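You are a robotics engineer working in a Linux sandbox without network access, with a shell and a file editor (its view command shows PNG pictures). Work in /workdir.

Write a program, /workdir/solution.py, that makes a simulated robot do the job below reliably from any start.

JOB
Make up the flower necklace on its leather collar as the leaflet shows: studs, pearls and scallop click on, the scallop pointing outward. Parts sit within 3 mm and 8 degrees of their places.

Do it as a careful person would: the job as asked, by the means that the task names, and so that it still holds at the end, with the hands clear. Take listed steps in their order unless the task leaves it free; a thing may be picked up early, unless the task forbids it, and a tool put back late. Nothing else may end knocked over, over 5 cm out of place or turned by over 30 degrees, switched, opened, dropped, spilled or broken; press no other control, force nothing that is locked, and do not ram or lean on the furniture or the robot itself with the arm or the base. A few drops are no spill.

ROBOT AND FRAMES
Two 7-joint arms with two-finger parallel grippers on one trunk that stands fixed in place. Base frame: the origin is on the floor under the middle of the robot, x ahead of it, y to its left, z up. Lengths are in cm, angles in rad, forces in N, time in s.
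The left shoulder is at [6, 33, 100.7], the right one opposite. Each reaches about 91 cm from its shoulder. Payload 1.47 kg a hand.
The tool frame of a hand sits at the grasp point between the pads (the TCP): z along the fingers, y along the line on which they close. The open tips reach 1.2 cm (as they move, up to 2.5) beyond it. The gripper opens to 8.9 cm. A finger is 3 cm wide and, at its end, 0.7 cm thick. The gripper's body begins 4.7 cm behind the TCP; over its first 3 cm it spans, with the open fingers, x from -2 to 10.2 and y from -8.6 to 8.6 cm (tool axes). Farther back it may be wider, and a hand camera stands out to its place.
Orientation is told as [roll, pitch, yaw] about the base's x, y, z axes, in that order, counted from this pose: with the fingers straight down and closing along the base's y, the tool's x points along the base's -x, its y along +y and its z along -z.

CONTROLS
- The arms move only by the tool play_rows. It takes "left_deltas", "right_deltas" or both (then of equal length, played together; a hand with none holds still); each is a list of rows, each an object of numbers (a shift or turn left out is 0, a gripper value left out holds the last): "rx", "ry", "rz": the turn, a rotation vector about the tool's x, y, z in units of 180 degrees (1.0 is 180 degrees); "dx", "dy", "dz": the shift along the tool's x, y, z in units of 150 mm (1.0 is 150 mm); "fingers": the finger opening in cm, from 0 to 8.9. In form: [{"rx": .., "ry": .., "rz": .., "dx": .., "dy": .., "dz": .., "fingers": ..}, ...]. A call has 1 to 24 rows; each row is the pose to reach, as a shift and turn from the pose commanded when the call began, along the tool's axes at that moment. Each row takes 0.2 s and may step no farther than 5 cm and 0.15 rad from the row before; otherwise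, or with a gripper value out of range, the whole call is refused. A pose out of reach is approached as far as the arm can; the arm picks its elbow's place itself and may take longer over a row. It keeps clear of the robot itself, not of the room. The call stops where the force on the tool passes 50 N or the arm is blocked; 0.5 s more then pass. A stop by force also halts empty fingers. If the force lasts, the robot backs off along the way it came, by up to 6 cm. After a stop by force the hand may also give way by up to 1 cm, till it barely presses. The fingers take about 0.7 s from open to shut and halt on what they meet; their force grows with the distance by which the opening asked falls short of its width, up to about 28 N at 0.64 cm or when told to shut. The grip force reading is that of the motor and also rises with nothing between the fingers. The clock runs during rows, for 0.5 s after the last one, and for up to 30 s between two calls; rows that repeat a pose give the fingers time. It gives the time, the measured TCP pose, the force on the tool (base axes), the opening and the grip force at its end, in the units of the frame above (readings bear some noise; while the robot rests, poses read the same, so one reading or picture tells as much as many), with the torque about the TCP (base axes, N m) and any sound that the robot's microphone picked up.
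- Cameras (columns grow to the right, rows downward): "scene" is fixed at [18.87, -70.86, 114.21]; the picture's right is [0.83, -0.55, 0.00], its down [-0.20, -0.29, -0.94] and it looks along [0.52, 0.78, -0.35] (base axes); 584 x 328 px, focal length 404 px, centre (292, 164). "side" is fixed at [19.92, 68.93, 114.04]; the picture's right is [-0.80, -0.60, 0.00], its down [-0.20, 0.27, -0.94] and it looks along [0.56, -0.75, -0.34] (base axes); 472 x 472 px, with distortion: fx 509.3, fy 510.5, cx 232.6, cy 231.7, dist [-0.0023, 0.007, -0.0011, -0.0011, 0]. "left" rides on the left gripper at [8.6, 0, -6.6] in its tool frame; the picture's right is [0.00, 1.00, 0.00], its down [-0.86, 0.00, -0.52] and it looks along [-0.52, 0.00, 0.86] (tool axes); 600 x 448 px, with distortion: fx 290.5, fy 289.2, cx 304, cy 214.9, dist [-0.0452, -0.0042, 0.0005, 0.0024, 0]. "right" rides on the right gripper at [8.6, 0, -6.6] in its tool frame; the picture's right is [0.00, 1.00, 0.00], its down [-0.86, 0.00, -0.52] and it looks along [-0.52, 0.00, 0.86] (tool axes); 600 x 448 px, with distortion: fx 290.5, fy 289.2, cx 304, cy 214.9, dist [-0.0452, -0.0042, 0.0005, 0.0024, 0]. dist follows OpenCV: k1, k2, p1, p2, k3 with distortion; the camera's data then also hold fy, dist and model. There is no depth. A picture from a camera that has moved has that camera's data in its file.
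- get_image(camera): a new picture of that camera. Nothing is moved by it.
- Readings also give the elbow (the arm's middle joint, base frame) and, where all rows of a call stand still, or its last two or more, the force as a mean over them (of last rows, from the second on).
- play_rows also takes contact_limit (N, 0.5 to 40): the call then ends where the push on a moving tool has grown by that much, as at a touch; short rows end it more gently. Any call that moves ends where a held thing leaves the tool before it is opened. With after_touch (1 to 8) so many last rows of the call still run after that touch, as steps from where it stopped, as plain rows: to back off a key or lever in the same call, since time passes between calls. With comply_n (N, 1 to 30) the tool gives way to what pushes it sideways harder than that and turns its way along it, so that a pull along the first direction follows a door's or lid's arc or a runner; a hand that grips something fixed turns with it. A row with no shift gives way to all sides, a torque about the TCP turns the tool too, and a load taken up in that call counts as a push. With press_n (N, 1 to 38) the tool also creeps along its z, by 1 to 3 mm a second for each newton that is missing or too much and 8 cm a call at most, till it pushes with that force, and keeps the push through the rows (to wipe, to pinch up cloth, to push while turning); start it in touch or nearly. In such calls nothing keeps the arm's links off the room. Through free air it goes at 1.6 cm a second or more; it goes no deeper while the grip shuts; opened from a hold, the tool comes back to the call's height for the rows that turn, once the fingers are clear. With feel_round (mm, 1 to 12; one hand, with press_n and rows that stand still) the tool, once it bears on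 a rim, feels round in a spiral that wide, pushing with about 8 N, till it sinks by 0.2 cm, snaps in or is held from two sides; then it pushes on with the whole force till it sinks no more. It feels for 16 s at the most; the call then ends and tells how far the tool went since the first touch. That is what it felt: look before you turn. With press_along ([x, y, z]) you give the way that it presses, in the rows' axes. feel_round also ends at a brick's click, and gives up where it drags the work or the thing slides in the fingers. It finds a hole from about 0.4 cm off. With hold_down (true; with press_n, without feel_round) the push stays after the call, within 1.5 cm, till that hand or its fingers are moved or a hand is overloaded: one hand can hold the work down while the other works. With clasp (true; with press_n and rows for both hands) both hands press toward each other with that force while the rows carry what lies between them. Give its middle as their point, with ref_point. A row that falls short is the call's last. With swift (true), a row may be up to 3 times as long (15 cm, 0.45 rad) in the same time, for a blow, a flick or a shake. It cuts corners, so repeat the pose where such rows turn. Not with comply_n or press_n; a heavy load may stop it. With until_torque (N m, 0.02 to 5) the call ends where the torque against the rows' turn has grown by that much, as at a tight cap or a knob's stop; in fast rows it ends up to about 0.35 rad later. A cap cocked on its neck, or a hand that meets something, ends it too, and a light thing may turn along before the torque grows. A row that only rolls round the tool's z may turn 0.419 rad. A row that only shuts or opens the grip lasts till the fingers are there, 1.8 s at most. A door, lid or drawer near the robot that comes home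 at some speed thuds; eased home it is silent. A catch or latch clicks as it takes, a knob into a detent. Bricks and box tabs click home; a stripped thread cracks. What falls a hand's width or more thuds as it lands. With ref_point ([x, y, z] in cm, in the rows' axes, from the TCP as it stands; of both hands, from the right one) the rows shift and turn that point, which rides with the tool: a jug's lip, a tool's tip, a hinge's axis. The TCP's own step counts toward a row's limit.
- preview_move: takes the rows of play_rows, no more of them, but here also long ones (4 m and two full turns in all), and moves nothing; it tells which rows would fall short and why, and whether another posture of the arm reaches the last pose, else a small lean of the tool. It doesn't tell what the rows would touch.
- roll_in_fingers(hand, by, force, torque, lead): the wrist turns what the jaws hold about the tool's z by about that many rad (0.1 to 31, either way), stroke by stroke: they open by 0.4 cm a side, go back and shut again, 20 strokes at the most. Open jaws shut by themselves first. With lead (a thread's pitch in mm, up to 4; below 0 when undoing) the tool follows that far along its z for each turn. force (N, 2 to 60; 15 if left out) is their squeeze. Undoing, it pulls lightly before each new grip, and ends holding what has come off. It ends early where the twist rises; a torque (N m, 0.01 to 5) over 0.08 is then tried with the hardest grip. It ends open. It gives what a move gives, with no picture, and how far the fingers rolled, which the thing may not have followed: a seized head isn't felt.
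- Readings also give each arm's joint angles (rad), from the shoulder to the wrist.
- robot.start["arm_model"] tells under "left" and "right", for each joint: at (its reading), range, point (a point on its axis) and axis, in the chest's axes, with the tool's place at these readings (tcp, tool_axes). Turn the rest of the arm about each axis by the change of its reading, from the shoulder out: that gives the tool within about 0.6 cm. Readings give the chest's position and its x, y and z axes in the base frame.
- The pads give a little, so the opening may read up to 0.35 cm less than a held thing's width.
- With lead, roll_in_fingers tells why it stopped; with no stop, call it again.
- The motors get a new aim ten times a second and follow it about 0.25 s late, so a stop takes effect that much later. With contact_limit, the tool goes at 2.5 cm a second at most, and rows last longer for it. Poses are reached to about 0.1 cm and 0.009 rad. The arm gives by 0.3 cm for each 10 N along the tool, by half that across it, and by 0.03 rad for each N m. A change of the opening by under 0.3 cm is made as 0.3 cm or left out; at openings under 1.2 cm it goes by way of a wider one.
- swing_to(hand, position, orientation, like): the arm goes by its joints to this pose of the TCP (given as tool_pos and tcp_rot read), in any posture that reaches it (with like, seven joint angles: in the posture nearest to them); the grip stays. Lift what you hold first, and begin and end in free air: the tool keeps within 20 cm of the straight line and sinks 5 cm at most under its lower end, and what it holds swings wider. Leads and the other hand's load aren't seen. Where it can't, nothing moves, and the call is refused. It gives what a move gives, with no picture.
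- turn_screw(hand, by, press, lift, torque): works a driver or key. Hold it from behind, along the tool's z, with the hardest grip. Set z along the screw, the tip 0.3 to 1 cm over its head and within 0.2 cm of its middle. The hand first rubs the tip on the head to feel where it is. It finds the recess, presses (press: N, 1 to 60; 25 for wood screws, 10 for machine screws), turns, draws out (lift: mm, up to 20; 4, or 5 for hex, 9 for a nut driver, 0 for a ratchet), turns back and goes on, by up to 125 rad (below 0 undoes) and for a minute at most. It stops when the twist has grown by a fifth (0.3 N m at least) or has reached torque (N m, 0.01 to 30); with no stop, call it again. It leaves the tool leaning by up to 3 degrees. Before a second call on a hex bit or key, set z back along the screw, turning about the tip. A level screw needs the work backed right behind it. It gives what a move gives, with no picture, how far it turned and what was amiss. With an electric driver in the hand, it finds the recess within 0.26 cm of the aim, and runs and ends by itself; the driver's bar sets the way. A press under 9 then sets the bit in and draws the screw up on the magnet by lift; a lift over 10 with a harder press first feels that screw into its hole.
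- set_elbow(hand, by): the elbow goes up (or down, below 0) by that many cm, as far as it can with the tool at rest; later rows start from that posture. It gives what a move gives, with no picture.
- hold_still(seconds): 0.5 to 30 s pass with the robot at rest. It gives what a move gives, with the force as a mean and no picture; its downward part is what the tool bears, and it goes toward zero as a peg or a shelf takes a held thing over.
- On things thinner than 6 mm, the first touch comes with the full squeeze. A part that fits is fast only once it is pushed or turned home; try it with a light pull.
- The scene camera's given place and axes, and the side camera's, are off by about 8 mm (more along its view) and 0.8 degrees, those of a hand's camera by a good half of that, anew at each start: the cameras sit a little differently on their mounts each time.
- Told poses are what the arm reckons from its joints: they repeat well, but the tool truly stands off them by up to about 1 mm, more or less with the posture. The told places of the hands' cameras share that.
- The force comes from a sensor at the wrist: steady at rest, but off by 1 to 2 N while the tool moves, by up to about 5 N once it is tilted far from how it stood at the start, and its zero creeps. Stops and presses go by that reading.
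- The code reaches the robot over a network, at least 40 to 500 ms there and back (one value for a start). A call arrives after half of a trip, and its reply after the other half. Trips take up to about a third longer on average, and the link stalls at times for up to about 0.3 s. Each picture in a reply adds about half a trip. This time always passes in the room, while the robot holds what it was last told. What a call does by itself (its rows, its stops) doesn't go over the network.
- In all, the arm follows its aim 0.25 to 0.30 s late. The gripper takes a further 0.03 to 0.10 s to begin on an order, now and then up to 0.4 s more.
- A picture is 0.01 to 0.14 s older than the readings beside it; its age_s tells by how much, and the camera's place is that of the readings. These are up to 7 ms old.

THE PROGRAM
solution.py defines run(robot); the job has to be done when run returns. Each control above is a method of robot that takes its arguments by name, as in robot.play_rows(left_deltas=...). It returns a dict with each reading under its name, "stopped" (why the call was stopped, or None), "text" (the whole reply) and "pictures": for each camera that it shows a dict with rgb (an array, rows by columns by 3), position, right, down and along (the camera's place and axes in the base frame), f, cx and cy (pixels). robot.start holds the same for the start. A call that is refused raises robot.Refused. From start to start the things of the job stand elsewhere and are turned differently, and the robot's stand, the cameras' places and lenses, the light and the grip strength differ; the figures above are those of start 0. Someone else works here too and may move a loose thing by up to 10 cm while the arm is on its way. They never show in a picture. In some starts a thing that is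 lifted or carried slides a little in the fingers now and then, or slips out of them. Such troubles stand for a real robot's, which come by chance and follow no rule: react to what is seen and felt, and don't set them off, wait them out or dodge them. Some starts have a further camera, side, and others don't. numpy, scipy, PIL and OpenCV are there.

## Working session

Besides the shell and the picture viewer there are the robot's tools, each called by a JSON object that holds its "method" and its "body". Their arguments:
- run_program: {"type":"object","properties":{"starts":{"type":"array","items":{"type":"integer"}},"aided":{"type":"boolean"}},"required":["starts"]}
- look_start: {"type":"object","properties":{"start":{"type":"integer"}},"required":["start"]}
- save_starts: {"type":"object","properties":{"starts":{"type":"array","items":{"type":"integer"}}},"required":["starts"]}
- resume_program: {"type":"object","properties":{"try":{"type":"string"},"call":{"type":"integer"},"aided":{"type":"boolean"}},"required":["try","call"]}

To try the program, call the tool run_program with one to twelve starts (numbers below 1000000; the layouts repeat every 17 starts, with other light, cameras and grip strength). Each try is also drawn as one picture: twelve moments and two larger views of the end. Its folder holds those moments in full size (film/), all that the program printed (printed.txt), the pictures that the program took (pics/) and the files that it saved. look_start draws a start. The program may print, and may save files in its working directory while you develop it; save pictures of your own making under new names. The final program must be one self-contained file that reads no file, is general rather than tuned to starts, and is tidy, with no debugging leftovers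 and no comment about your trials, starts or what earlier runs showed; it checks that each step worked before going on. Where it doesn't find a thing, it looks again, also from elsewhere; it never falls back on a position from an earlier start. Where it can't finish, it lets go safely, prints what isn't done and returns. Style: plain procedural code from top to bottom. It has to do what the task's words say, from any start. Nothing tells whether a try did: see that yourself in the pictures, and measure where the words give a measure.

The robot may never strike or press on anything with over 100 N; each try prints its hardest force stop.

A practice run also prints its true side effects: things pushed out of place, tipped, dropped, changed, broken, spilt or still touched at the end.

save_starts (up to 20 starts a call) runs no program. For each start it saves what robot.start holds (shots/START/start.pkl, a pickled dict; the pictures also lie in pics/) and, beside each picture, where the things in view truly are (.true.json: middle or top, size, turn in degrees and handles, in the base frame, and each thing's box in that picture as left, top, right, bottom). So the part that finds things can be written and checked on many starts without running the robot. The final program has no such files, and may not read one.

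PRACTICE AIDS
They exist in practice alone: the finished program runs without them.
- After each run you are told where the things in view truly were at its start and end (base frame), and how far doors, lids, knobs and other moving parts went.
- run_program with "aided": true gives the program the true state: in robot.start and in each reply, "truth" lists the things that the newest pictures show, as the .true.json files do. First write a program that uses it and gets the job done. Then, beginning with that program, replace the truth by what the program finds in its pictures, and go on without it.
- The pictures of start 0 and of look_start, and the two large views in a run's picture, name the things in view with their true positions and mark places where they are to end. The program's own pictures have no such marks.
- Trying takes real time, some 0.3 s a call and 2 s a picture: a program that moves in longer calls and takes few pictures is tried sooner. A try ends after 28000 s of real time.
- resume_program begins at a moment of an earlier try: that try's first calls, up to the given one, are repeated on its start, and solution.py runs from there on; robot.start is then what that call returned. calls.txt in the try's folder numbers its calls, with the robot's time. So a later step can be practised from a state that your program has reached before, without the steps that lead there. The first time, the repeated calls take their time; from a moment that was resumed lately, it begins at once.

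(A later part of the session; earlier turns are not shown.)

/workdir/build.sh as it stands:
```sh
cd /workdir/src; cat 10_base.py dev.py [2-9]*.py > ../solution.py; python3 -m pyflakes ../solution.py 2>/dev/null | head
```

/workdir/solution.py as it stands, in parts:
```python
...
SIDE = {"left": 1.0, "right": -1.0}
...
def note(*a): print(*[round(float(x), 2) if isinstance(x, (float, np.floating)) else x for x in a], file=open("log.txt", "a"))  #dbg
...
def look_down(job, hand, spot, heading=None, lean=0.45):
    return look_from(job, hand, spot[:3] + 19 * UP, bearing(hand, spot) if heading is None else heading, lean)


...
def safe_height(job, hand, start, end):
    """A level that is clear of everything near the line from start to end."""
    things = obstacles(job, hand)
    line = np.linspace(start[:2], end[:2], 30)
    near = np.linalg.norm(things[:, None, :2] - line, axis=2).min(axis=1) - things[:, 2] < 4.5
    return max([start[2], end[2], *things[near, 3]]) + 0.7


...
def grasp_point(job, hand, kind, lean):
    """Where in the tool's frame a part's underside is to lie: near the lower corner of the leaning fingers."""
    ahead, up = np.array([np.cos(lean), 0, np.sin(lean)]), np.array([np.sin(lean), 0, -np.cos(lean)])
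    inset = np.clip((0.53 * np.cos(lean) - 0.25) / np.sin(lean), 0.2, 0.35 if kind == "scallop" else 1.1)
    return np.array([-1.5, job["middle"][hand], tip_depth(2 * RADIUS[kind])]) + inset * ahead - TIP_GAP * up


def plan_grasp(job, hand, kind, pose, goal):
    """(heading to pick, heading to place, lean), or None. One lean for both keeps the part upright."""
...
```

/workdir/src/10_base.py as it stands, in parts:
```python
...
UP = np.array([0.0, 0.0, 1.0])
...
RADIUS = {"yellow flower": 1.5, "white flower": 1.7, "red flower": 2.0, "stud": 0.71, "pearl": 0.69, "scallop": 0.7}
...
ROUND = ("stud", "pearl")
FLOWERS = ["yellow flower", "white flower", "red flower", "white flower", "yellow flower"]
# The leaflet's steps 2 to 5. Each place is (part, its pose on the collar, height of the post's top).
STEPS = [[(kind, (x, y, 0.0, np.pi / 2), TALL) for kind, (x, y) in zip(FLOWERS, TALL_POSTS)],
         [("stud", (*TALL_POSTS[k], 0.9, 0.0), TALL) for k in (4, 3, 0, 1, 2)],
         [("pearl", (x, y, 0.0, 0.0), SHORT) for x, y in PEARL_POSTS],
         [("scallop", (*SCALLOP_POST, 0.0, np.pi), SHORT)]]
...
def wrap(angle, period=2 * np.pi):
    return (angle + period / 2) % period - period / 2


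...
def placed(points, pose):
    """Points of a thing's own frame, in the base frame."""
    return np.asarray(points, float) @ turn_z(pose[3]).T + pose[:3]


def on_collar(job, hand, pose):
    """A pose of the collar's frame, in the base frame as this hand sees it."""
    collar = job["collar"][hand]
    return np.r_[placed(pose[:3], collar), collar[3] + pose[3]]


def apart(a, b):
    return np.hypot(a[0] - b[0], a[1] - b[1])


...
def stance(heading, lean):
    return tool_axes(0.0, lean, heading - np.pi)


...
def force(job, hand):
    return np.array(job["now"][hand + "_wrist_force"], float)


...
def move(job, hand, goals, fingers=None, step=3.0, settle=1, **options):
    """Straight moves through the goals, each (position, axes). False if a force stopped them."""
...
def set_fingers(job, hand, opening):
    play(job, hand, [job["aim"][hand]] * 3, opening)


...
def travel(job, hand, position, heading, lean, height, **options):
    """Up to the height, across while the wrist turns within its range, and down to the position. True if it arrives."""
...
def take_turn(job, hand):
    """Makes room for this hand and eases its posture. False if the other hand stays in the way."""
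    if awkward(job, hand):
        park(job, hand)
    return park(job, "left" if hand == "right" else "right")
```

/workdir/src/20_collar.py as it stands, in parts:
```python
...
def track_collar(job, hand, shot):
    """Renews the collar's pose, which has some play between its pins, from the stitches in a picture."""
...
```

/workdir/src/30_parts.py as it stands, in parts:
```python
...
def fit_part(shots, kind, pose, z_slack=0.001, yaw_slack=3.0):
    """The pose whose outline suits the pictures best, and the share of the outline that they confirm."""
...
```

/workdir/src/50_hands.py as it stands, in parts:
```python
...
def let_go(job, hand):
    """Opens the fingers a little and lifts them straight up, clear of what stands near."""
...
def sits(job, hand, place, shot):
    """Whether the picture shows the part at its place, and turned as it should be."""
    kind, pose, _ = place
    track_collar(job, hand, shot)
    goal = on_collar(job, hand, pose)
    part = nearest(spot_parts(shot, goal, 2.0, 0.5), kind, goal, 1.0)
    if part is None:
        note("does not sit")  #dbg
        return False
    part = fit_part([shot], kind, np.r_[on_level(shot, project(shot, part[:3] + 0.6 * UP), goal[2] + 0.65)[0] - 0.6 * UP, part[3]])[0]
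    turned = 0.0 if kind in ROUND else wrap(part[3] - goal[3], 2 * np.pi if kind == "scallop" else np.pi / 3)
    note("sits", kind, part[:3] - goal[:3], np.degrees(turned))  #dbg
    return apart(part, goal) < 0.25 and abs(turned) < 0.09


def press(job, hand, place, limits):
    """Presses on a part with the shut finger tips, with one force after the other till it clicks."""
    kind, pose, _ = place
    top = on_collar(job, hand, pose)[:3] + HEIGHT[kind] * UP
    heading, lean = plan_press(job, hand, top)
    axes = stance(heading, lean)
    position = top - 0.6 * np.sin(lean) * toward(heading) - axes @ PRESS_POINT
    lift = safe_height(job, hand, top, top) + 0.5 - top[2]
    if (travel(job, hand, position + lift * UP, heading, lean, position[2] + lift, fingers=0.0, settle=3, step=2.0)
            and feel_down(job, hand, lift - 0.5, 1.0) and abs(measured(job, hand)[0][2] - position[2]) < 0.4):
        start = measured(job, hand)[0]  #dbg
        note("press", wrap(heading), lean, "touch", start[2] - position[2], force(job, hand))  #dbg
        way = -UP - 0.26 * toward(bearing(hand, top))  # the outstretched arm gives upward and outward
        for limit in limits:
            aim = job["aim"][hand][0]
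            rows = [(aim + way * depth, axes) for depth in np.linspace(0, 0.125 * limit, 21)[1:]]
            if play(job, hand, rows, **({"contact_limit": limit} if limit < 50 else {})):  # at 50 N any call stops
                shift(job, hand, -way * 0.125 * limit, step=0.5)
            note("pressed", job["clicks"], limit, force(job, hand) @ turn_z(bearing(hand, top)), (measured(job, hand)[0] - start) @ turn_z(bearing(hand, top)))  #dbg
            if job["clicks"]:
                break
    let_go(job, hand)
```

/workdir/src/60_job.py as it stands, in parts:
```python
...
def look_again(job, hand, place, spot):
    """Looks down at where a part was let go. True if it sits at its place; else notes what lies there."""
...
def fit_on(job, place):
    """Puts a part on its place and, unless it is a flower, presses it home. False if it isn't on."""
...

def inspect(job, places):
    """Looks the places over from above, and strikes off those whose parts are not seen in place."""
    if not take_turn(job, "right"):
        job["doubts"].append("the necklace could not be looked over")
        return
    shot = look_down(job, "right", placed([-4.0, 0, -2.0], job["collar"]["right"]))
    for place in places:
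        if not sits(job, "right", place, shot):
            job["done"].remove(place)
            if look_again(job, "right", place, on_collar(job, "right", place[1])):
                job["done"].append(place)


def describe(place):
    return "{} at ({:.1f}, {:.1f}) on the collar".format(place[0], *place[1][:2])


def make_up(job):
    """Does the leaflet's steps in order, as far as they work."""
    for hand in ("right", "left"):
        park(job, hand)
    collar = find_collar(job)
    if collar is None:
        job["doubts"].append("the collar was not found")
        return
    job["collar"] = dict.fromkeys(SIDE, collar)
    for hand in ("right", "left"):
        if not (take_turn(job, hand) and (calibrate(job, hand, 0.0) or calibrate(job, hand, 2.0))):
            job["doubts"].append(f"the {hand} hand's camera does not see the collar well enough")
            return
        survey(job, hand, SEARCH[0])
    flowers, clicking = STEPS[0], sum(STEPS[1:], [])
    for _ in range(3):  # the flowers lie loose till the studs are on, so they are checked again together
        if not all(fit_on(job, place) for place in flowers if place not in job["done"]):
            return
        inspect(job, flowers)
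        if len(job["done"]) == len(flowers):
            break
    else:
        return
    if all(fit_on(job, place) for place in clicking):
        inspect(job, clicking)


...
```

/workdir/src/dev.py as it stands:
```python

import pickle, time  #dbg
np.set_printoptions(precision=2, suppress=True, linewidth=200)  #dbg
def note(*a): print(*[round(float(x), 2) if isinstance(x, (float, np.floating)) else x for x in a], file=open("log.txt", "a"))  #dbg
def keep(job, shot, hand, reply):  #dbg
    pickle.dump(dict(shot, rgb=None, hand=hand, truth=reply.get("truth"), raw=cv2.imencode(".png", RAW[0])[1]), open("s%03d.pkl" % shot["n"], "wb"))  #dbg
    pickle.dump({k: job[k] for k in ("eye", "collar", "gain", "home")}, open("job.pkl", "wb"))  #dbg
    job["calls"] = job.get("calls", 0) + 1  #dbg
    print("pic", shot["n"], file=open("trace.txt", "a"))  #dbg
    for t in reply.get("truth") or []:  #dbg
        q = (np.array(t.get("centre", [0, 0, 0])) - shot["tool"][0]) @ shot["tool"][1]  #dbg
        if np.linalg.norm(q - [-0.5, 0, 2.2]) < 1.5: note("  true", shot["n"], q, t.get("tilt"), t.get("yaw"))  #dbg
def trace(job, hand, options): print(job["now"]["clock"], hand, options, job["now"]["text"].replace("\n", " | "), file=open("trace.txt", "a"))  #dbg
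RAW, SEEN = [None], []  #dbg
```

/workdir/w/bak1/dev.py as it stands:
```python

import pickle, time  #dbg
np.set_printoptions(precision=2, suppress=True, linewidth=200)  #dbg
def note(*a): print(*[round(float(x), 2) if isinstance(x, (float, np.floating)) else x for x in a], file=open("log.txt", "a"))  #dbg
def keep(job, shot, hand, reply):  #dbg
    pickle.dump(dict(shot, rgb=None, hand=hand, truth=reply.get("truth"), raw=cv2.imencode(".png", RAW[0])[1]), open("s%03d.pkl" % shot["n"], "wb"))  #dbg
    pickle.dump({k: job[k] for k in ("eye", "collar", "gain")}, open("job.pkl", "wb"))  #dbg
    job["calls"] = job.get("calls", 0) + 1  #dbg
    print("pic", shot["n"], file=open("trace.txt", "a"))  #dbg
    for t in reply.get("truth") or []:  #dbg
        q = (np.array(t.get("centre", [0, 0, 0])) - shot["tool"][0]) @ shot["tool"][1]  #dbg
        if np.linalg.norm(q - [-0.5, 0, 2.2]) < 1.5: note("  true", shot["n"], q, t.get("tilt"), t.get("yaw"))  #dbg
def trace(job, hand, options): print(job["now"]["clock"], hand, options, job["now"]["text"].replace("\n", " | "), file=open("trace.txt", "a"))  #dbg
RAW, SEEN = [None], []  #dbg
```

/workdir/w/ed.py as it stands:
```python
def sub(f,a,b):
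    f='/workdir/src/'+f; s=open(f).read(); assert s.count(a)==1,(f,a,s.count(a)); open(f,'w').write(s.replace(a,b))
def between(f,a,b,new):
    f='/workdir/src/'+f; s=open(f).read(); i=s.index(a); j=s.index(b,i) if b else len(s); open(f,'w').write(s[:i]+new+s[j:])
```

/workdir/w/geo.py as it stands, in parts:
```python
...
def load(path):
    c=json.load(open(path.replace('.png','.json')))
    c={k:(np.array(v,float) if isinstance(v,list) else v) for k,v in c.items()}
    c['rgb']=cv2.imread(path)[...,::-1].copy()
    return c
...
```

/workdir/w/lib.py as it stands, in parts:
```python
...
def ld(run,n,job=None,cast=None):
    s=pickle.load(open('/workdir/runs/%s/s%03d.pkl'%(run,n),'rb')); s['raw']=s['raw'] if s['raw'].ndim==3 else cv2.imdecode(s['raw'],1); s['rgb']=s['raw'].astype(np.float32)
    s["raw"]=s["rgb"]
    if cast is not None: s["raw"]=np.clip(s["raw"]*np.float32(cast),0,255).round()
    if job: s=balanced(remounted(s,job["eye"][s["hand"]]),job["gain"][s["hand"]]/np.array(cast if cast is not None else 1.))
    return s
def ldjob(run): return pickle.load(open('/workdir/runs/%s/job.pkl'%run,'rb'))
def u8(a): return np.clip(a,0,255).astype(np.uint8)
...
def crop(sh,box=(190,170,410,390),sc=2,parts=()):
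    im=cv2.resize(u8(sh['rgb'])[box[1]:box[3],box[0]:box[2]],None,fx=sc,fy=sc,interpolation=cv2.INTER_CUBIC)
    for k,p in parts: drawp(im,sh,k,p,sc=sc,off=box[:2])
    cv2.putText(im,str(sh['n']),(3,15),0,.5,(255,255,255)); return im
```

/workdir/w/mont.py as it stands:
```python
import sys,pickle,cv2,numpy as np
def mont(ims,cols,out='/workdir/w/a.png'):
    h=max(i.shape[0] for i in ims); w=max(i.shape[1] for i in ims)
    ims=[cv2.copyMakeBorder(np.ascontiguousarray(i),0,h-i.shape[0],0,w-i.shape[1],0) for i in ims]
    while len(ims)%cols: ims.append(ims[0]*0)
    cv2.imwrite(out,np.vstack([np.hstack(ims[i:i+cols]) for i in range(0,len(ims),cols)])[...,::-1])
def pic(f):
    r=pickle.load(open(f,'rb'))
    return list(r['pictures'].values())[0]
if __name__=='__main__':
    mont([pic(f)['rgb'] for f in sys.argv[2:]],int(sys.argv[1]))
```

```bash
cd /workdir/w && grep -h "^sits scallop" ../runs/017*/log.txt | awk '{printf "%s ",$NF}'; echo; grep -h "^grip" ../runs/017*/log.txt | awk '$2>2{print $2}' | sort -n | uniq -c | awk '{printf "%s:%s ",$2,$1}'; echo; cat > yaw2.py <<'E'
from lib import *
import re
def flower_turn(job,hand,place,shot):
    kind,pose,_=place; goal=on_collar(job,hand,pose)
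    part,support=max((fit_part([shot],kind,goal+[0,0,0,t],z_slack=.1) for t in np.arange(-2,3)*np.pi/15),key=lambda f:f[1])
    return wrap(part[3]-goal[3],np.pi/3),support,apart(part,goal)
ims=[]
for run in sorted(glob.glob('/workdir/runs/017*')):
    run=run.split('/')[-1]; job=ldjob(run); txt=open('/workdir/runs/%s/log.txt'%run).read()
    n=int(re.findall(r'line up (\d+)',txt)[-1])+2
    s=ld(run,n,job); track_collar(job,'right',s); out=[]; P=[]
    for place in STEPS[0]:
        t,su,ap=flower_turn(job,'right',place,s); goal=on_collar(job,'right',place[1])
        tr=[x['yaw'] for x in s['truth'] if 'flower' in x['name'] and apart(x['centre'],goal)<.6]
        out.append('%5.1f/%3s s%2d a%2d'%(np.degrees(t+job['collar']['right'][3]),int((tr[0])%60-30) if tr else None,su*100,ap*100)); P.append((place[0],goal+[0,0,0,t]))
    print(run[9:].ljust(5),n,s['hand'][0],' | '.join(out))
    if run[-4:] in('2006','rt13'): ims.append(crop(s,(130,40,480,330),2,P))
mont(ims,2)
E
python3 yaw2.py
```

```text
-3.09 -2.54 1.3 -1.12 -1.81 -2.13 -2.08 -0.65 -1.51 -2.81 -0.26 0.04 -2.91 -1.27 -0.19 -2.28 -0.68 -1.65 -1.37 -2.46 -0.41 1.53 2.45 1.59 
2.76:1 2.77:2 2.83:4 2.84:3 2.86:1 2.88:2 2.89:2 2.94:1 2.95:2 2.96:7 2.97:1 3.0:1 3.13:2 3.19:2 3.2:4 3.21:1 3.23:2 3.27:1 3.28:2 3.29:2 3.35:2 3.36:3 3.37:1 3.4:1 3.41:2 3.67:2 3.68:1 3.69:3 3.75:1 3.77:1 3.81:1 3.84:3 
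1103  115 r   0.0/  0 s86 a 4 |  -0.1/  0 s99 a 5 |  -0.5/  0 s69 a 5 |   0.1/  0 s100 a 2 |   0.1/  1 s86 a 6
13    117 r   3.7/  3 s79 a 3 |  -0.7/ -1 s100 a 3 |  -0.6/ -1 s66 a 5 |  -1.1/ -1 s100 a 4 |  -0.4/ -1 s79 a 2
2001  118 r  -0.5/  0 s79 a12 |  -1.6/ -2 s100 a 3 |  -1.7/ -2 s61 a 3 |  -2.5/ -3 s100 a 1 |  -1.7/ -2 s84 a 5
2002  109 r  -0.1/  0 s84 a 3 |  -0.7/ -1 s100 a 6 |  -0.0/  0 s63 a 6 |  -1.0/ -1 s100 a 1 |  -0.5/  0 s78 a 6
2003  106 r  -0.1/  0 s81 a 6 |  -0.9/ -1 s100 a 5 |   0.2/  0 s63 a 2 |  -0.3/  0 s100 a 3 |   4.4/  4 s78 a 7
2004  113 r  -1.0/ -1 s88 a 2 |  -0.3/  0 s100 a 5 |  -0.4/ -1 s66 a 3 |  -0.7/ -1 s100 a 3 |  -0.3/  0 s86 a 7
2005  111 r   0.6/  0 s90 a 1 |   0.6/  0 s100 a 4 |   0.1/  0 s66 a 4 |  -0.2/  0 s100 a 2 |  -0.3/  0 s90 a 3
2006  120 r   2.1/  2 s81 a 4 |  -1.4/ -1 s100 a 5 |   1.3/  1 s64 a 6 |   0.3/  0 s100 a 3 |  10.0/ 10 s82 a 2
2008  111 r  -0.1/  0 s80 a 6 |  -0.3/  0 s100 a 2 |   0.3/  0 s62 a 5 |   0.0/  0 s100 a 6 |  -0.0/  0 s80 a 1
2009  111 r  -0.8/ -1 s80 a 5 |  -0.5/ -1 s100 a 5 |   0.1/  0 s59 a 5 |  -3.5/ -4 s100 a 2 |  -1.5/ -2 s82 a 7
2010  116 r  -1.1/ -1 s87 a 2 |  -0.8/ -1 s100 a 6 |  -1.0/ -1 s60 a 4 |  -1.3/ -1 s100 a 2 |   1.3/  1 s82 a 6
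2011  109 r  -0.6/ -1 s65 a 5 |  -0.5/ -1 s100 a 5 |   0.0/  0 s62 a 1 |  -0.7/ -1 s100 a 2 |   0.2/  0 s85 a 4
```

View /workdir/w/a.png

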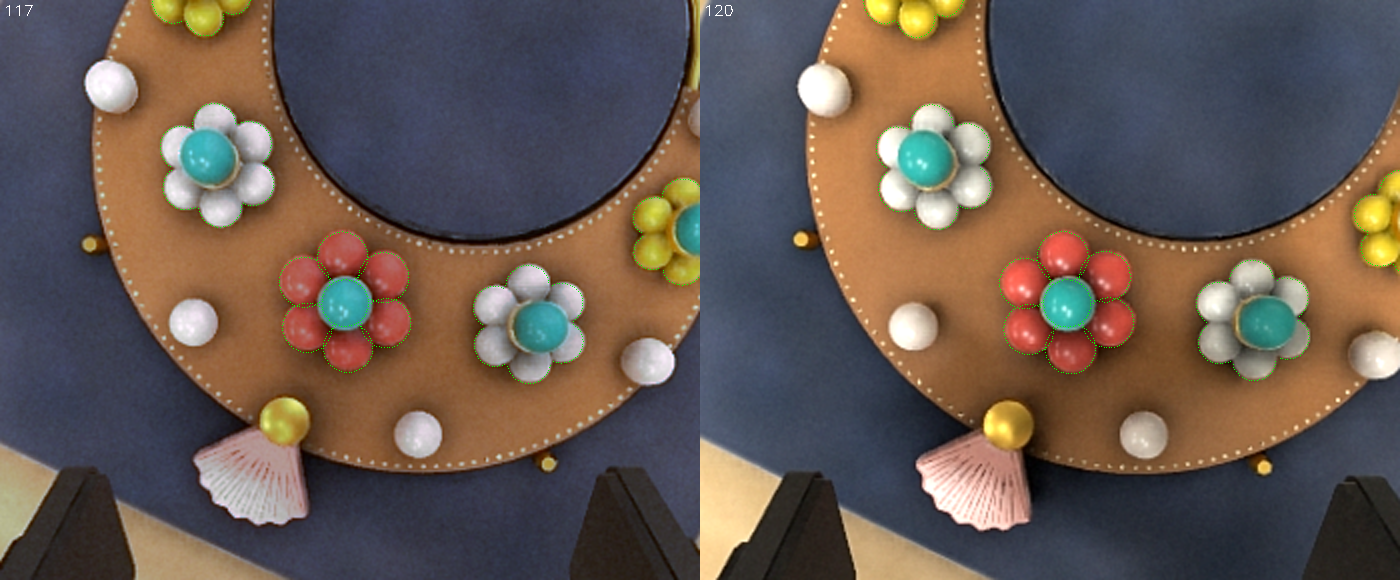

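```bash
cd /workdir/w && python3 - <<'E'
from ed import *
sub('50_hands.py','def press(job, hand, place, limits):','''def askew(job, hand, place, shot):
    """By how much the picture shows a flower or the scallop turned on its post."""
    kind, goal = place[0], on_collar(job, hand, place[1])
    fits = [fit_part([shot], kind, goal + [0, 0, 0, turn], z_slack=0.1) for turn in np.arange(-2, 3) * 0.2]
    note("askew", kind, np.degrees(max(fits, key=lambda fit: fit[1])[0][3] - goal[3]), max(fit[1] for fit in fits))  #dbg
    return wrap(max(fits, key=lambda fit: fit[1])[0][3] - goal[3], REPEAT[kind])


def turn_back(job, hand, place):
    """Grips a part that sits askew on its post, and turns it there."""
    kind, pose, _ = place
    shot = look_down(job, hand, on_collar(job, hand, pose))
    track_collar(job, hand, shot)
    goal, angle = on_collar(job, hand, pose), askew(job, hand, place, shot)
    angle += job.get("force", 0)  #dbg
    plan = plan_grasp(job, hand, kind, goal, goal)
    if plan is None:
        return
    _, heading, lean = plan
    held, lift = grasp_point(job, hand, kind, lean), safe_height(job, hand, goal, goal) - goal[2]
    first, last = ((goal[:3] + 0.2 * UP - axes @ held, axes) for axes in (stance(heading + angle / 2, lean), stance(heading - angle / 2, lean)))
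    if (travel(job, hand, first[0] + lift * UP, heading + angle / 2, lean, first[0][2] + lift, fingers=2 * RADIUS[kind] + 0.7, settle=3, step=2.0)
            and move(job, hand, [first], step=0.3, contact_limit=3.0)):
        set_fingers(job, hand, 0.0)
        note("turn grip", wrap(heading), lean, job["now"][hand + "_grip_width"], force(job, hand))  #dbg
        move(job, hand, [last], settle=2, contact_limit=15.0)
        note("turned", job["now"]["stopped"], force(job, hand))  #dbg
    let_go(job, hand)


def press(job, hand, place, limits):''')
sub('50_hands.py','''wrap(part[3] - goal[3], 2 * np.pi if kind == "scallop" else np.pi / 3)
    note("sits"''','''wrap(part[3] - goal[3], REPEAT[kind])
    note("sits"''')
sub('10_base.py','FLOWERS = [','''REPEAT = {"yellow flower": np.pi / 3, "white flower": np.pi / 3, "red flower": np.pi / 3, "scallop": 2 * np.pi}
FLOWERS = [''')
between('60_job.py','def inspect(job, places):','def describe(place):','''def look_over(job):
    shot = look_down(job, "right", placed([-4.0, 0, -2.0], job["collar"]["right"]))
    track_collar(job, "right", shot)
    return shot


def straighten(job):
    """Turns back what has come to sit askew: the flowers are free to turn under their studs."""
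    crooked = []
    for _ in range(5):
        for place in crooked:
            hand = "left" if place[1][1] > 0 else "right"
            if take_turn(job, hand):
                turn_back(job, hand, place)
        if take_turn(job, "right"):
            shot = look_over(job)
            crooked = [place for place in job["done"] if place[0] in REPEAT and abs(askew(job, "right", place, shot)) > 0.08]
        if not crooked:
            break
    job["doubts"] += [f"the {describe(place)} sits askew" for place in crooked]


def inspect(job, places):
    """Looks the places over from above, and strikes off those whose parts are not seen in place."""
    if not take_turn(job, "right"):
        job["doubts"].append("the necklace could not be looked over")
        return
    shot = look_over(job)
    for place in places:
        if not sits(job, "right", place, shot):
            job["done"].remove(place)
            if look_again(job, "right", place, on_collar(job, "right", place[1])):
                job["done"].append(place)


''')
sub('60_job.py','''    if all(fit_on(job, place) for place in clicking):
''','''    if all(fit_on(job, place) for place in clicking):
        straighten(job)
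''')
E
cd ..; sh build.sh; tail -3 runs/017_start2006/calls.txt | cut -c1-200
cat > w/t_turn.py <<'E'
import pickle,sys,numpy as np
j=pickle.load(open('/workdir/runs/%s/job.pkl'%sys.argv[1],'rb'))
s=open('/workdir/solution.py').read()
d={k:{h:np.array(v).tolist() for h,v in j[k].items()} for k in j}
s=s.replace('''    make_up(job)
''','''    job.update({k:{h:np.array(v) for h,v in x.items()} for k,x in %r.items()}); job["done"]=sum(STEPS,[])
    straighten(job); note("-----")
    for k,place in enumerate(STEPS[0]+STEPS[3]):
        job["force"]=[.2,-.3,.45,.15,-.2,.2][k]; hand = "left" if place[1][1] > 0 else "right"; take_turn(job,hand); turn_back(job,hand,place)
    job["force"]=0; note("-----"); straighten(job); inspect(job,sum(STEPS[1:],[]))
'''%d)
open('/workdir/solution.py','w').write(s)
E
python3 w/t_turn.py 017_start2006
```

```text
467 856.0 s get_image
468 859.1 s play_rows
469 863.5 s play_rows
```

{"method": "resume_program", "body": {"try": "017_start2006", "call": 469, "aided": true}}

```text
start 2006: the program ran to its end; ended at 1194 s after 153 calls; force stops 1, the hardest at 50 N; side effects: none; picture: runs/018_start2006/film.png
truly, at the start (base frame, cm): resin flower middle [66.4, 28.0, 75.2], turned -97.0 degrees; resin flower middle [72.3, -23.7, 75.2], turned -68.0 degrees; resin flower middle [58.6, 22.6, 75.2], turned -63.0 degrees; resin flower middle [74.1, 33.4, 75.2], turned -46.0 degrees; resin flower middle [59.5, -37.7, 75.2], turned -17.0 degrees; turquoise stud middle [60.2, 35.3, 75.5], turned -97.0 degrees; turquoise stud middle [65.5, 21.7, 75.5], turned -97.0 degrees; turquoise stud middle [58.4, -25.0, 75.5], turned -85.0 degrees; turquoise stud middle [65.9, -30.7, 75.5], turned -85.0 degrees; turquoise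 stud middle [72.9, -30.1, 75.5], turned -85.0 degrees; pearl middle [59.4, 28.9, 75.4], turned -97.0 degrees; pearl middle [67.2, 34.3, 75.4], turned -97.0 degrees; pearl middle [72.5, 20.7, 75.4], turned -97.0 degrees; pearl middle [59.0, -31.3, 75.4], turned -85.0 degrees; pearl middle [65.4, -24.3, 75.4], turned -85.0 degrees; pearl middle [73.5, -36.5, 75.4], turned -85.0 degrees
truly, at the end (base frame, cm): resin flower middle [67.4, -2.7, 76.0], turned -154.0 degrees; resin flower middle [68.8, -7.7, 76.0], turned -34.0 degrees; resin flower middle [69.4, 2.2, 76.0], turned -93.0 degrees; resin flower middle [74.0, 4.6, 76.0], turned -141.0 degrees; resin flower middle [72.9, -10.6, 76.0], turned 87.0 degrees; turquoise stud middle [69.4, 2.2, 77.2], turned -113.0 degrees; turquoise stud middle [73.9, 4.6, 77.2], turned -160.0 degrees; turquoise stud middle [67.3, -2.6, 77.2], turned -73.0 degrees; turquoise stud middle [68.8, -7.7, 77.2], turned -63.0 degrees; turquoise stud middle [73.0, -10.6, 77.2], turned -73.0 degrees; pearl middle [65.1, 1.1, 76.3], turned -146.0 degrees; pearl middle [70.3, 5.7, 76.3], turned -42.0 degrees; pearl middle [77.2, 3.6, 76.3], turned -163.0 degrees; pearl middle [64.7, -6.1, 76.3], turned -48.0 degrees; pearl middle [76.3, -10.1, 76.3], turned -36.0 degrees; pearl middle [69.2, -11.3, 76.3], turned -150.0 degrees
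Not done: the yellow flower at (1.9, 7.7) on the collar sits askew.
```

```bash
cd /workdir && grep -v -E "^(plan|  true|sits)" runs/018_start2006/log.txt | awk '/^askew/{printf "[%s %s %s] ",substr($2,1,1),$(NF-1),$NF; next}{print substr($0,1,170)}' | head -90
```

```text
collar 140 [71.71 -3.17 75.71] 0.017
[y 1.02 0.77] [w -2.33 1.0] [r 0.64 0.75] [w -0.86 1.0] [y 9.09 0.83] [s -1.99 0.97] collar 135 [71.68 -3.15 75.69] 0.018
[y 9.39 0.64] turn grip 1.07 0.8 2.86 [-0.4 -0.1  0.7]
turned None [-0.5 -0.2  0.6]
collar 134 [71.69 -3.18 75.69] 0.014
[y 0.94 0.8] [w -2.39 1.0] [r 0.41 0.74] [w -0.74 1.0] [y 0.1 0.82] [s -2.2 0.97] -----
collar 140 [71.69 -3.06 75.73] 0.013
[y 0.66 0.74] turn grip -1.03 0.8 1.36 [-2.9  5.   5.9]
turned None [-3.2  8.4 13.4]
collar 151 [71.54 -3.   75.74] -0.027
[w -1.85 0.82] turn grip -1.34 0.43 1.39 [-1.8  3.2  6.4]
turned None [-4.9  4.6 12.9]
collar 143 [71.76 -3.11 75.73] -0.010
[r 0.77 0.75] turn grip 0.78 0.5 3.71 [-0.7  0.   0.4]
turned None [-1.  -0.2  0.2]
collar 151 [71.77 -3.09 75.72] -0.009
[w -0.5 0.83] turn grip 1.3 0.43 3.16 [-0.6  0.   0.1]
turned None [-0.2 -0.2  0.3]
collar 138 [71.7  -3.06 75.7 ] -0.014
[y 0.5 0.77] turn grip 1.03 0.8 2.86 [-0.7 -0.3  0.5]
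turned None [0.3 0.2 2.8]
collar 127 [71.72 -3.07 75.72] -0.016
[s -2.09 0.96] turn grip -0.02 0.5 1.39 [-1.3 -2.5  1.1]
turned None [-1.6  1.5  0.4]
-----
collar 140 [71.65 -3.09 75.72] -0.032
[y 9.15 0.88] [w 0.46 1.0] [r -25.5 0.67] [w -8.4 1.0] [y 11.85 0.8] [s -2.2 0.96] collar 140 [71.64 -2.97 75.75] -0.033
[y 8.99 0.71] turn grip -1.08 0.8 1.33 [-5.6  6.3  8.4]
turned None [-8.8  9.1 15.7]
collar 150 [71.59 -2.99 75.7 ] -0.061
[r -25.54 0.68] turn grip 0.72 0.5 3.71 [-0.8 -0.1  0.4]
turned None [-0.6  0.   0.9]
collar 143 [71.56 -2.98 75.72] -0.061
[w -7.6 0.81] turn grip 1.25 0.43 3.16 [-0.5 -0.3  0.2]
turned None [-0.4  0.   0.3]
collar 137 [71.55 -2.97 75.72] -0.061
[y 11.63 0.77] turn grip 0.99 0.8 2.86 [-0.3 -0.6  0.5]
turned None [-0.4 -0.4  0.6]
collar 138 [71.58 -2.99 75.71] -0.062
[y 6.01 0.9] [w 0.69 1.0] [r -0.2 0.74] [w -0.04 1.0] [y 0.09 0.79] [s -2.18 0.94] collar 127 [71.55 -2.85 75.73] -0.062
[y 5.87 0.76] turn grip -1.11 0.8 1.36 [-5.3  4.4  7.8]
turned None [-8.8  6.1 15.1]
SWUNG left [59.   44.   96.04] [-0.127, 0.108, -0.094, 1.991, 0.066, 0.848, -0.258]
collar 140 [71.56 -2.99 75.71] -0.062
[y 7.31 0.83] [w 0.73 1.0] [r 0.23 0.74] [w -0.13 1.0] [y 0.21 0.78] [s -2.0 0.94] collar 132 [71.59 -2.85 75.74] -0.062
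[y 7.09 0.75] turn grip -1.11 0.8 0.0 [1.1 1.  4.9]
turned stopped in row 2 (left hand): the force on the tool changed by as much as was asked; the commanded pose now lies on the row's line, as far along as the tool got [-
collar 132 [71.58 -2.99 75.7 ] -0.062
[y 14.03 0.78] [w 0.65 1.0] [r -0.07 0.72] [w -0.18 1.0] [y -0.08 0.78] [s -2.28 0.95] collar 129 [71.59 -2.84 75.75] -0.062
[y 13.6 0.75] turn grip -1.11 0.8 1.39 [-6.6  5.   7.4]
turned None [-11.3   7.5  15. ]
SWUNG left [58.99 43.98 96.02] [-0.119, 0.106, -0.103, 1.993, 0.075, 0.846, -0.269]
collar 139 [71.59 -2.99 75.72] -0.062
[y 12.34 0.85] [w 0.69 1.0] [r -0.08 0.73] [w -0.22 1.0] [y 0.32 0.78] [s -2.23 0.93] collar 142 [71.6  -3.   75.72] -0.062
collar 142 [71.6  -3.   75.72] -0.062
collar 142 [71.6  -3.   75.72] -0.062
collar 142 [71.6  -3.   75.72] -0.062
collar 142 [71.6  -3.   75.72] -0.062
collar 142 [71.6  -3.   75.72] -0.062
collar 142 [71.6  -3.   75.72] -0.062
does not sit
collar 114 [71.58 -2.99 75.7 ] -0.061
collar 142 [71.6  -3.   75.72] -0.062
collar 142 [71.6  -3.   75.72] -0.062
collar 142 [71.6  -3.   75.72] -0.062
collar 142 [71.6  -3.   75.72] -0.062
collar 142 [71.6  -3.   75.72] -0.062
collar 142 [71.6  -3.   75.72] -0.062
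```

View /workdir/runs/018_start2006/film.png

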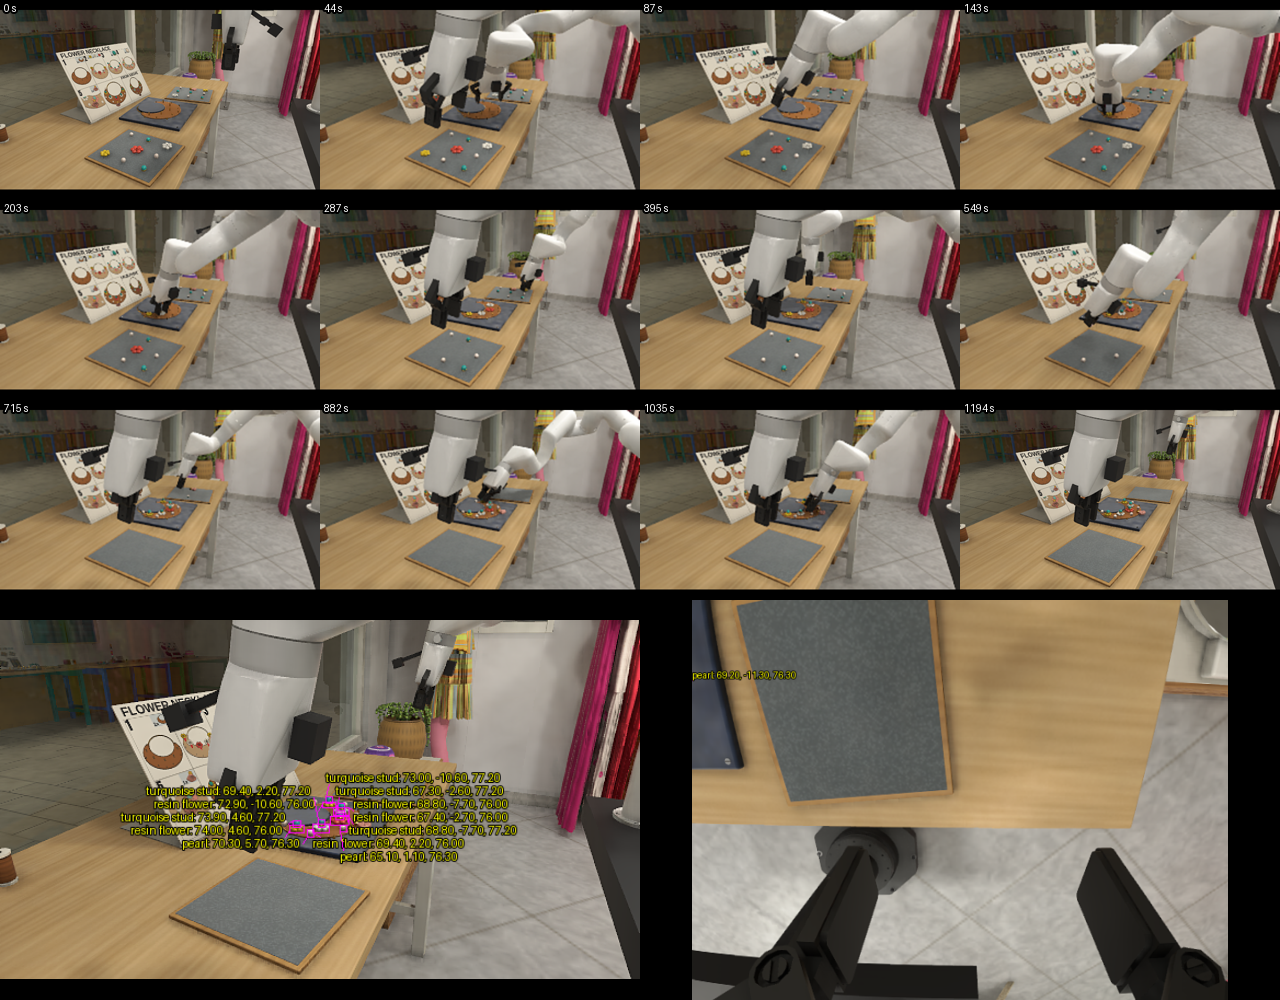

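```bash
cd /workdir && sh build.sh && tail -1 runs/018_start2006/calls.txt && python3 - <<'E'
s=open('/workdir/solution.py').read()
s=s.replace('''    make_up(job)
''','''    job["collar"]=dict.fromkeys(SIDE,np.array([71.7,-3,75.7,0.]))
    travel(job,"right",np.array([63.,-3,84]),0.0,0.45,90,fingers=8.9); return
''')
open('/workdir/solution.py','w').write(s)
E
grep "^touch" runs/017_start2006/log.txt | awk '{printf "%s ",$3}'
```

```text
622 1194.2 s play_rows
-0.1 -0.01 -0.02 0.02 -0.02 -0.01 0.0 -0.0 0.06 0.02 0.03 -0.03 -0.09 -0.15 -0.06 -0.07 0.01 0.01 -0.03 0.05 
```

{"method": "resume_program", "body": {"try": "018_start2006", "call": 622, "aided": true}}

```text
start 2006: the program ran to its end; ended at 1199 s after 1 calls; force stops 1, the hardest at 50 N; side effects: none; picture: runs/019_start2006/film.png
truly, at the start (base frame, cm): resin flower middle [66.4, 28.0, 75.2], turned -97.0 degrees; resin flower middle [72.3, -23.7, 75.2], turned -68.0 degrees; resin flower middle [58.6, 22.6, 75.2], turned -63.0 degrees; resin flower middle [74.1, 33.4, 75.2], turned -46.0 degrees; resin flower middle [59.5, -37.7, 75.2], turned -17.0 degrees; turquoise stud middle [60.2, 35.3, 75.5], turned -97.0 degrees; turquoise stud middle [65.5, 21.7, 75.5], turned -97.0 degrees; turquoise stud middle [58.4, -25.0, 75.5], turned -85.0 degrees; turquoise stud middle [65.9, -30.7, 75.5], turned -85.0 degrees; turquoise stud middle [72.9, -30.1, 75.5], turned -85.0 degrees; pearl middle [59.4, 28.9, 75.4], turned -97.0 degrees; pearl middle [67.2, 34.3, 75.4], turned -97.0 degrees; pearl middle [72.5, 20.7, 75.4], turned -97.0 degrees; pearl middle [59.0, -31.3, 75.4], turned -85.0 degrees; pearl middle [65.4, -24.3, 75.4], turned -85.0 degrees; pearl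 middle [73.5, -36.5, 75.4], turned -85.0 degrees
truly, at the end (base frame, cm): resin flower middle [67.4, -2.7, 76.0], turned -154.0 degrees; resin flower middle [68.8, -7.7, 76.0], turned -34.0 degrees; resin flower middle [69.4, 2.2, 76.0], turned -93.0 degrees; resin flower middle [74.0, 4.6, 76.0], turned -141.0 degrees; resin flower middle [72.9, -10.6, 76.0], turned 87.0 degrees; turquoise stud middle [69.4, 2.2, 77.2], turned -113.0 degrees; turquoise stud middle [73.9, 4.6, 77.2], turned -160.0 degrees; turquoise stud middle [67.3, -2.6, 77.2], turned -73.0 degrees; turquoise stud middle [68.8, -7.7, 77.2], turned -63.0 degrees; turquoise stud middle [73.0, -10.6, 77.2], turned -73.0 degrees; pearl middle [65.1, 1.1, 76.3], turned -146.0 degrees; pearl middle [70.3, 5.7, 76.3], turned -42.0 degrees; pearl middle [77.2, 3.6, 76.3], turned -163.0 degrees; pearl middle [64.7, -6.1, 76.3], turned -48.0 degrees; pearl middle [76.3, -10.1, 76.3], turned -36.0 degrees; pearl middle [69.2, -11.3, 76.3], turned -150.0 degrees
```

```bash
cd /workdir && python3 - <<'E'
import cv2
im=cv2.imread('runs/019_start2006/film.png'); print(im.shape)
cv2.imwrite('w/a.png',cv2.resize(im[600:1000,690:1230],None,fx=2.6,fy=2.6,interpolation=cv2.INTER_CUBIC))
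E
```

```text
(1000, 1280, 3)
```

View /workdir/w/a.png

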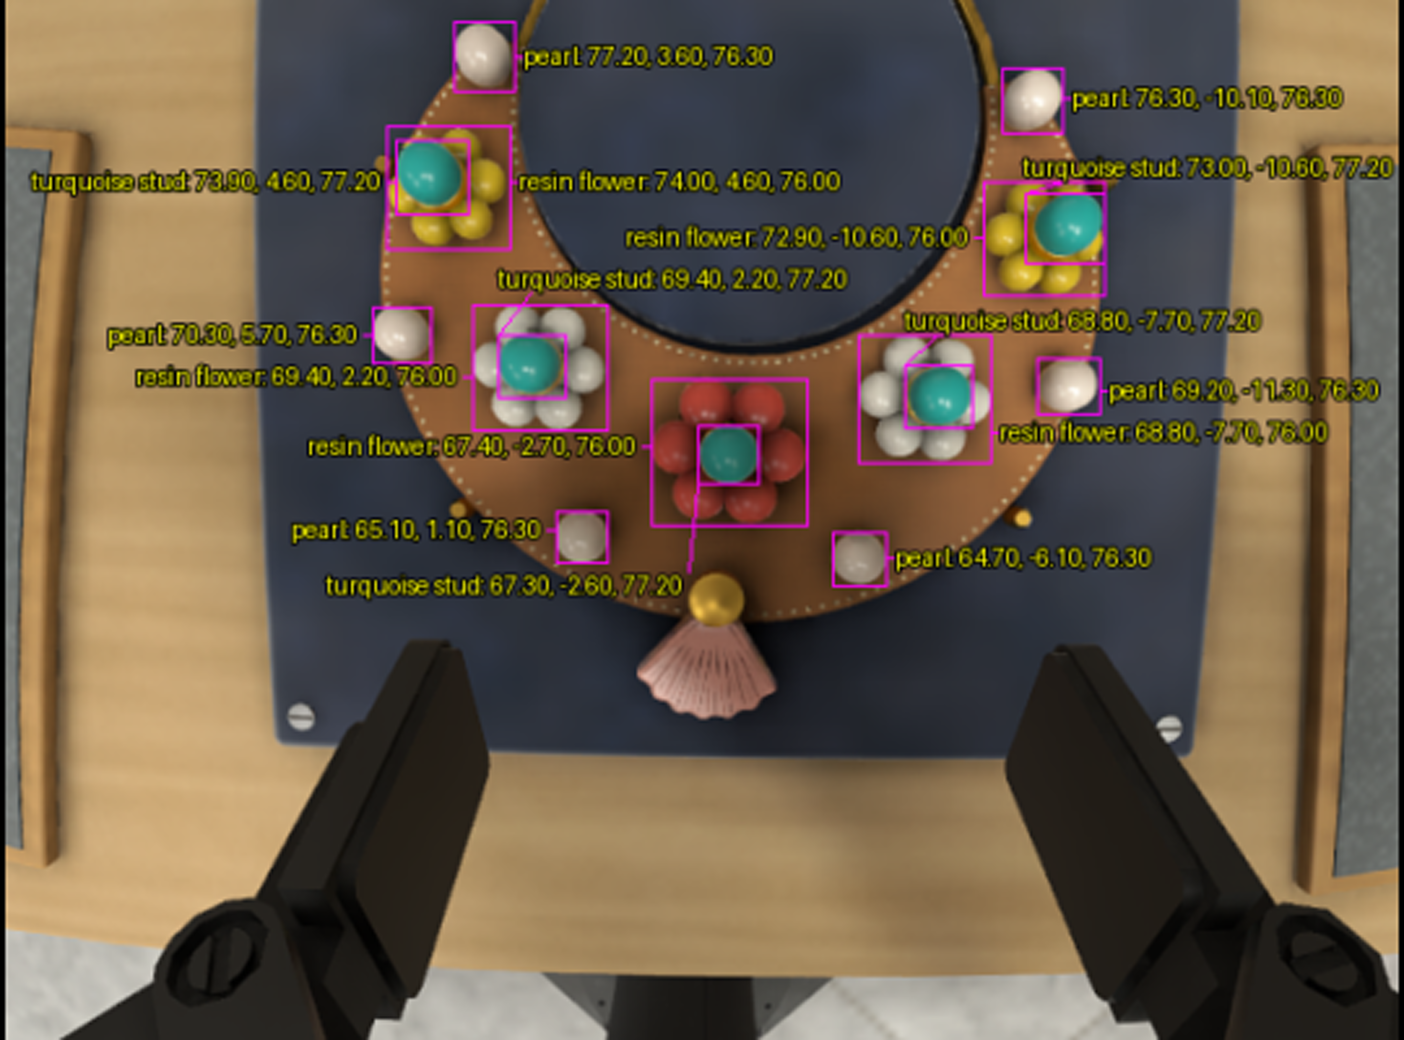

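```bash
cd /workdir && cat > w/tr.py <<'E'
import re,sys
run,a,b=sys.argv[1],float(sys.argv[2]),float(sys.argv[3])
for l in open('/workdir/runs/%s/trace.txt'%run):
    if l.startswith('pic'): last=l.strip(); continue
    t=float(l.split()[0])
    if a<=t<=b:
        h=l.split()[1]; g=lambda k: re.search(h+'_'+k+r': (\[[^\]]*\]|\S+)',l)[1]
        o=re.search(r'\{.*?\}|swing',l)[0].replace("'contact_limit': ","")
        st=re.search(r'stopped[^|]{0,70}',l)
        print(t,h[0],o,g('tool_pos'),g('tcp_rot'),g('wrist_force'),g('grip_width'),'snap' if 'snap' in l else '',st[0][8:] if st else '', g('joint angles') if len(sys.argv)>4 else '')
E
python3 w/tr.py 018_start2006 890 935 | cut -c1-170; grep -n "50 N" runs/018_start2006/trace.txt | cut -c1-20
```

```text
892.4 r {} [58.88, -44.04, 95.91] [-0.004, 0.199, 3.138] [-0.4, 0.2, 0.1] 8.87   
896.7 l {} [68.97, 6.57, 85.0] [-0.005, 0.452, 2.74] [-0.9, 1.7, -0.5] 8.87   
899.8 l {} [72.86, 5.4, 81.8] [-0.002, 0.799, 2.217] [-1.0, 2.4, -0.2] 3.67   
902.8 l {3.0} [72.94, 5.37, 78.89] [0.0, 0.8, 2.21] [-1.1, 2.1, -0.4] 3.67   
904.5 l {} [73.07, 5.54, 79.41] [-0.003, 0.805, 2.211] [-2.9, 5.0, 5.9] 1.36   
906.1 l {15.0} [73.29, 5.69, 79.42] [-0.01, 0.806, 2.002] [-3.2, 8.4, 13.4] 1.36   
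908.0 l {} [73.29, 5.69, 79.38] [-0.009, 0.804, 2.002] [-1.2, 2.2, -0.2] 2.04   
909.6 l {} [72.9, 5.26, 80.77] [0.002, 0.796, 2.002] [-1.2, 2.2, -0.3] 2.04   
912.3 l {} [64.8, 4.1, 85.18] [0.002, 0.45, 2.683] [-0.5, 2.6, 0.0] 8.87   
916.5 l {} [69.18, 2.31, 81.88] [0.0, 0.433, 1.642] [-0.7, 2.1, 0.0] 4.05   
919.5 l {3.0} [69.18, 2.29, 78.92] [0.0, 0.433, 1.642] [-0.4, 1.6, 0.2] 4.05   
921.2 l {} [69.31, 2.3, 79.47] [-0.007, 0.435, 1.635] [-1.8, 3.2, 6.4] 1.39   
923.0 l {15.0} [69.21, 2.25, 79.5] [-0.002, 0.43, 1.968] [-4.9, 4.6, 12.9] 1.39   
924.9 l {} [69.21, 2.26, 79.51] [-0.003, 0.43, 1.968] [-0.8, 2.1, -0.2] 2.11   
926.5 l {} [68.92, 2.14, 80.88] [0.007, 0.421, 1.972] [-0.7, 1.9, -0.3] 2.11   
928.0 l {} [69.03, 2.22, 88.02] [0.005, 0.421, 1.972] [-1.0, 1.5, -0.4] 2.11   
931.7 l {} [58.94, 43.98, 95.95] [0.005, 0.199, -3.138] [-0.6, 1.3, 0.0] 2.11   
126:1130.0 left {} c
127:1131.7 left {'co
128:1133.2 left {} c
129:1134.5 left {} c
130:1139.3 left {} c
131:1143.6 right {} 
133:1145.9 right {} 
134:1149.8 right {} 
135:1155.0 left {} c
137:1158.2 left {} c
138:1161.3 left {'co
139:1163.1 left {} c
140:1164.6 left {'co
141:1166.6 left {} c
142:1168.2 left {} c
143:1169.7 left {} c
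144:1173.4 left {} c
145:1175.9 left swin
146:1180.3 right {} 
148:1182.5 right {} 
150:1186.5 right {} 
152:1189.8 right {} 
153:1194.2 right {} 
```

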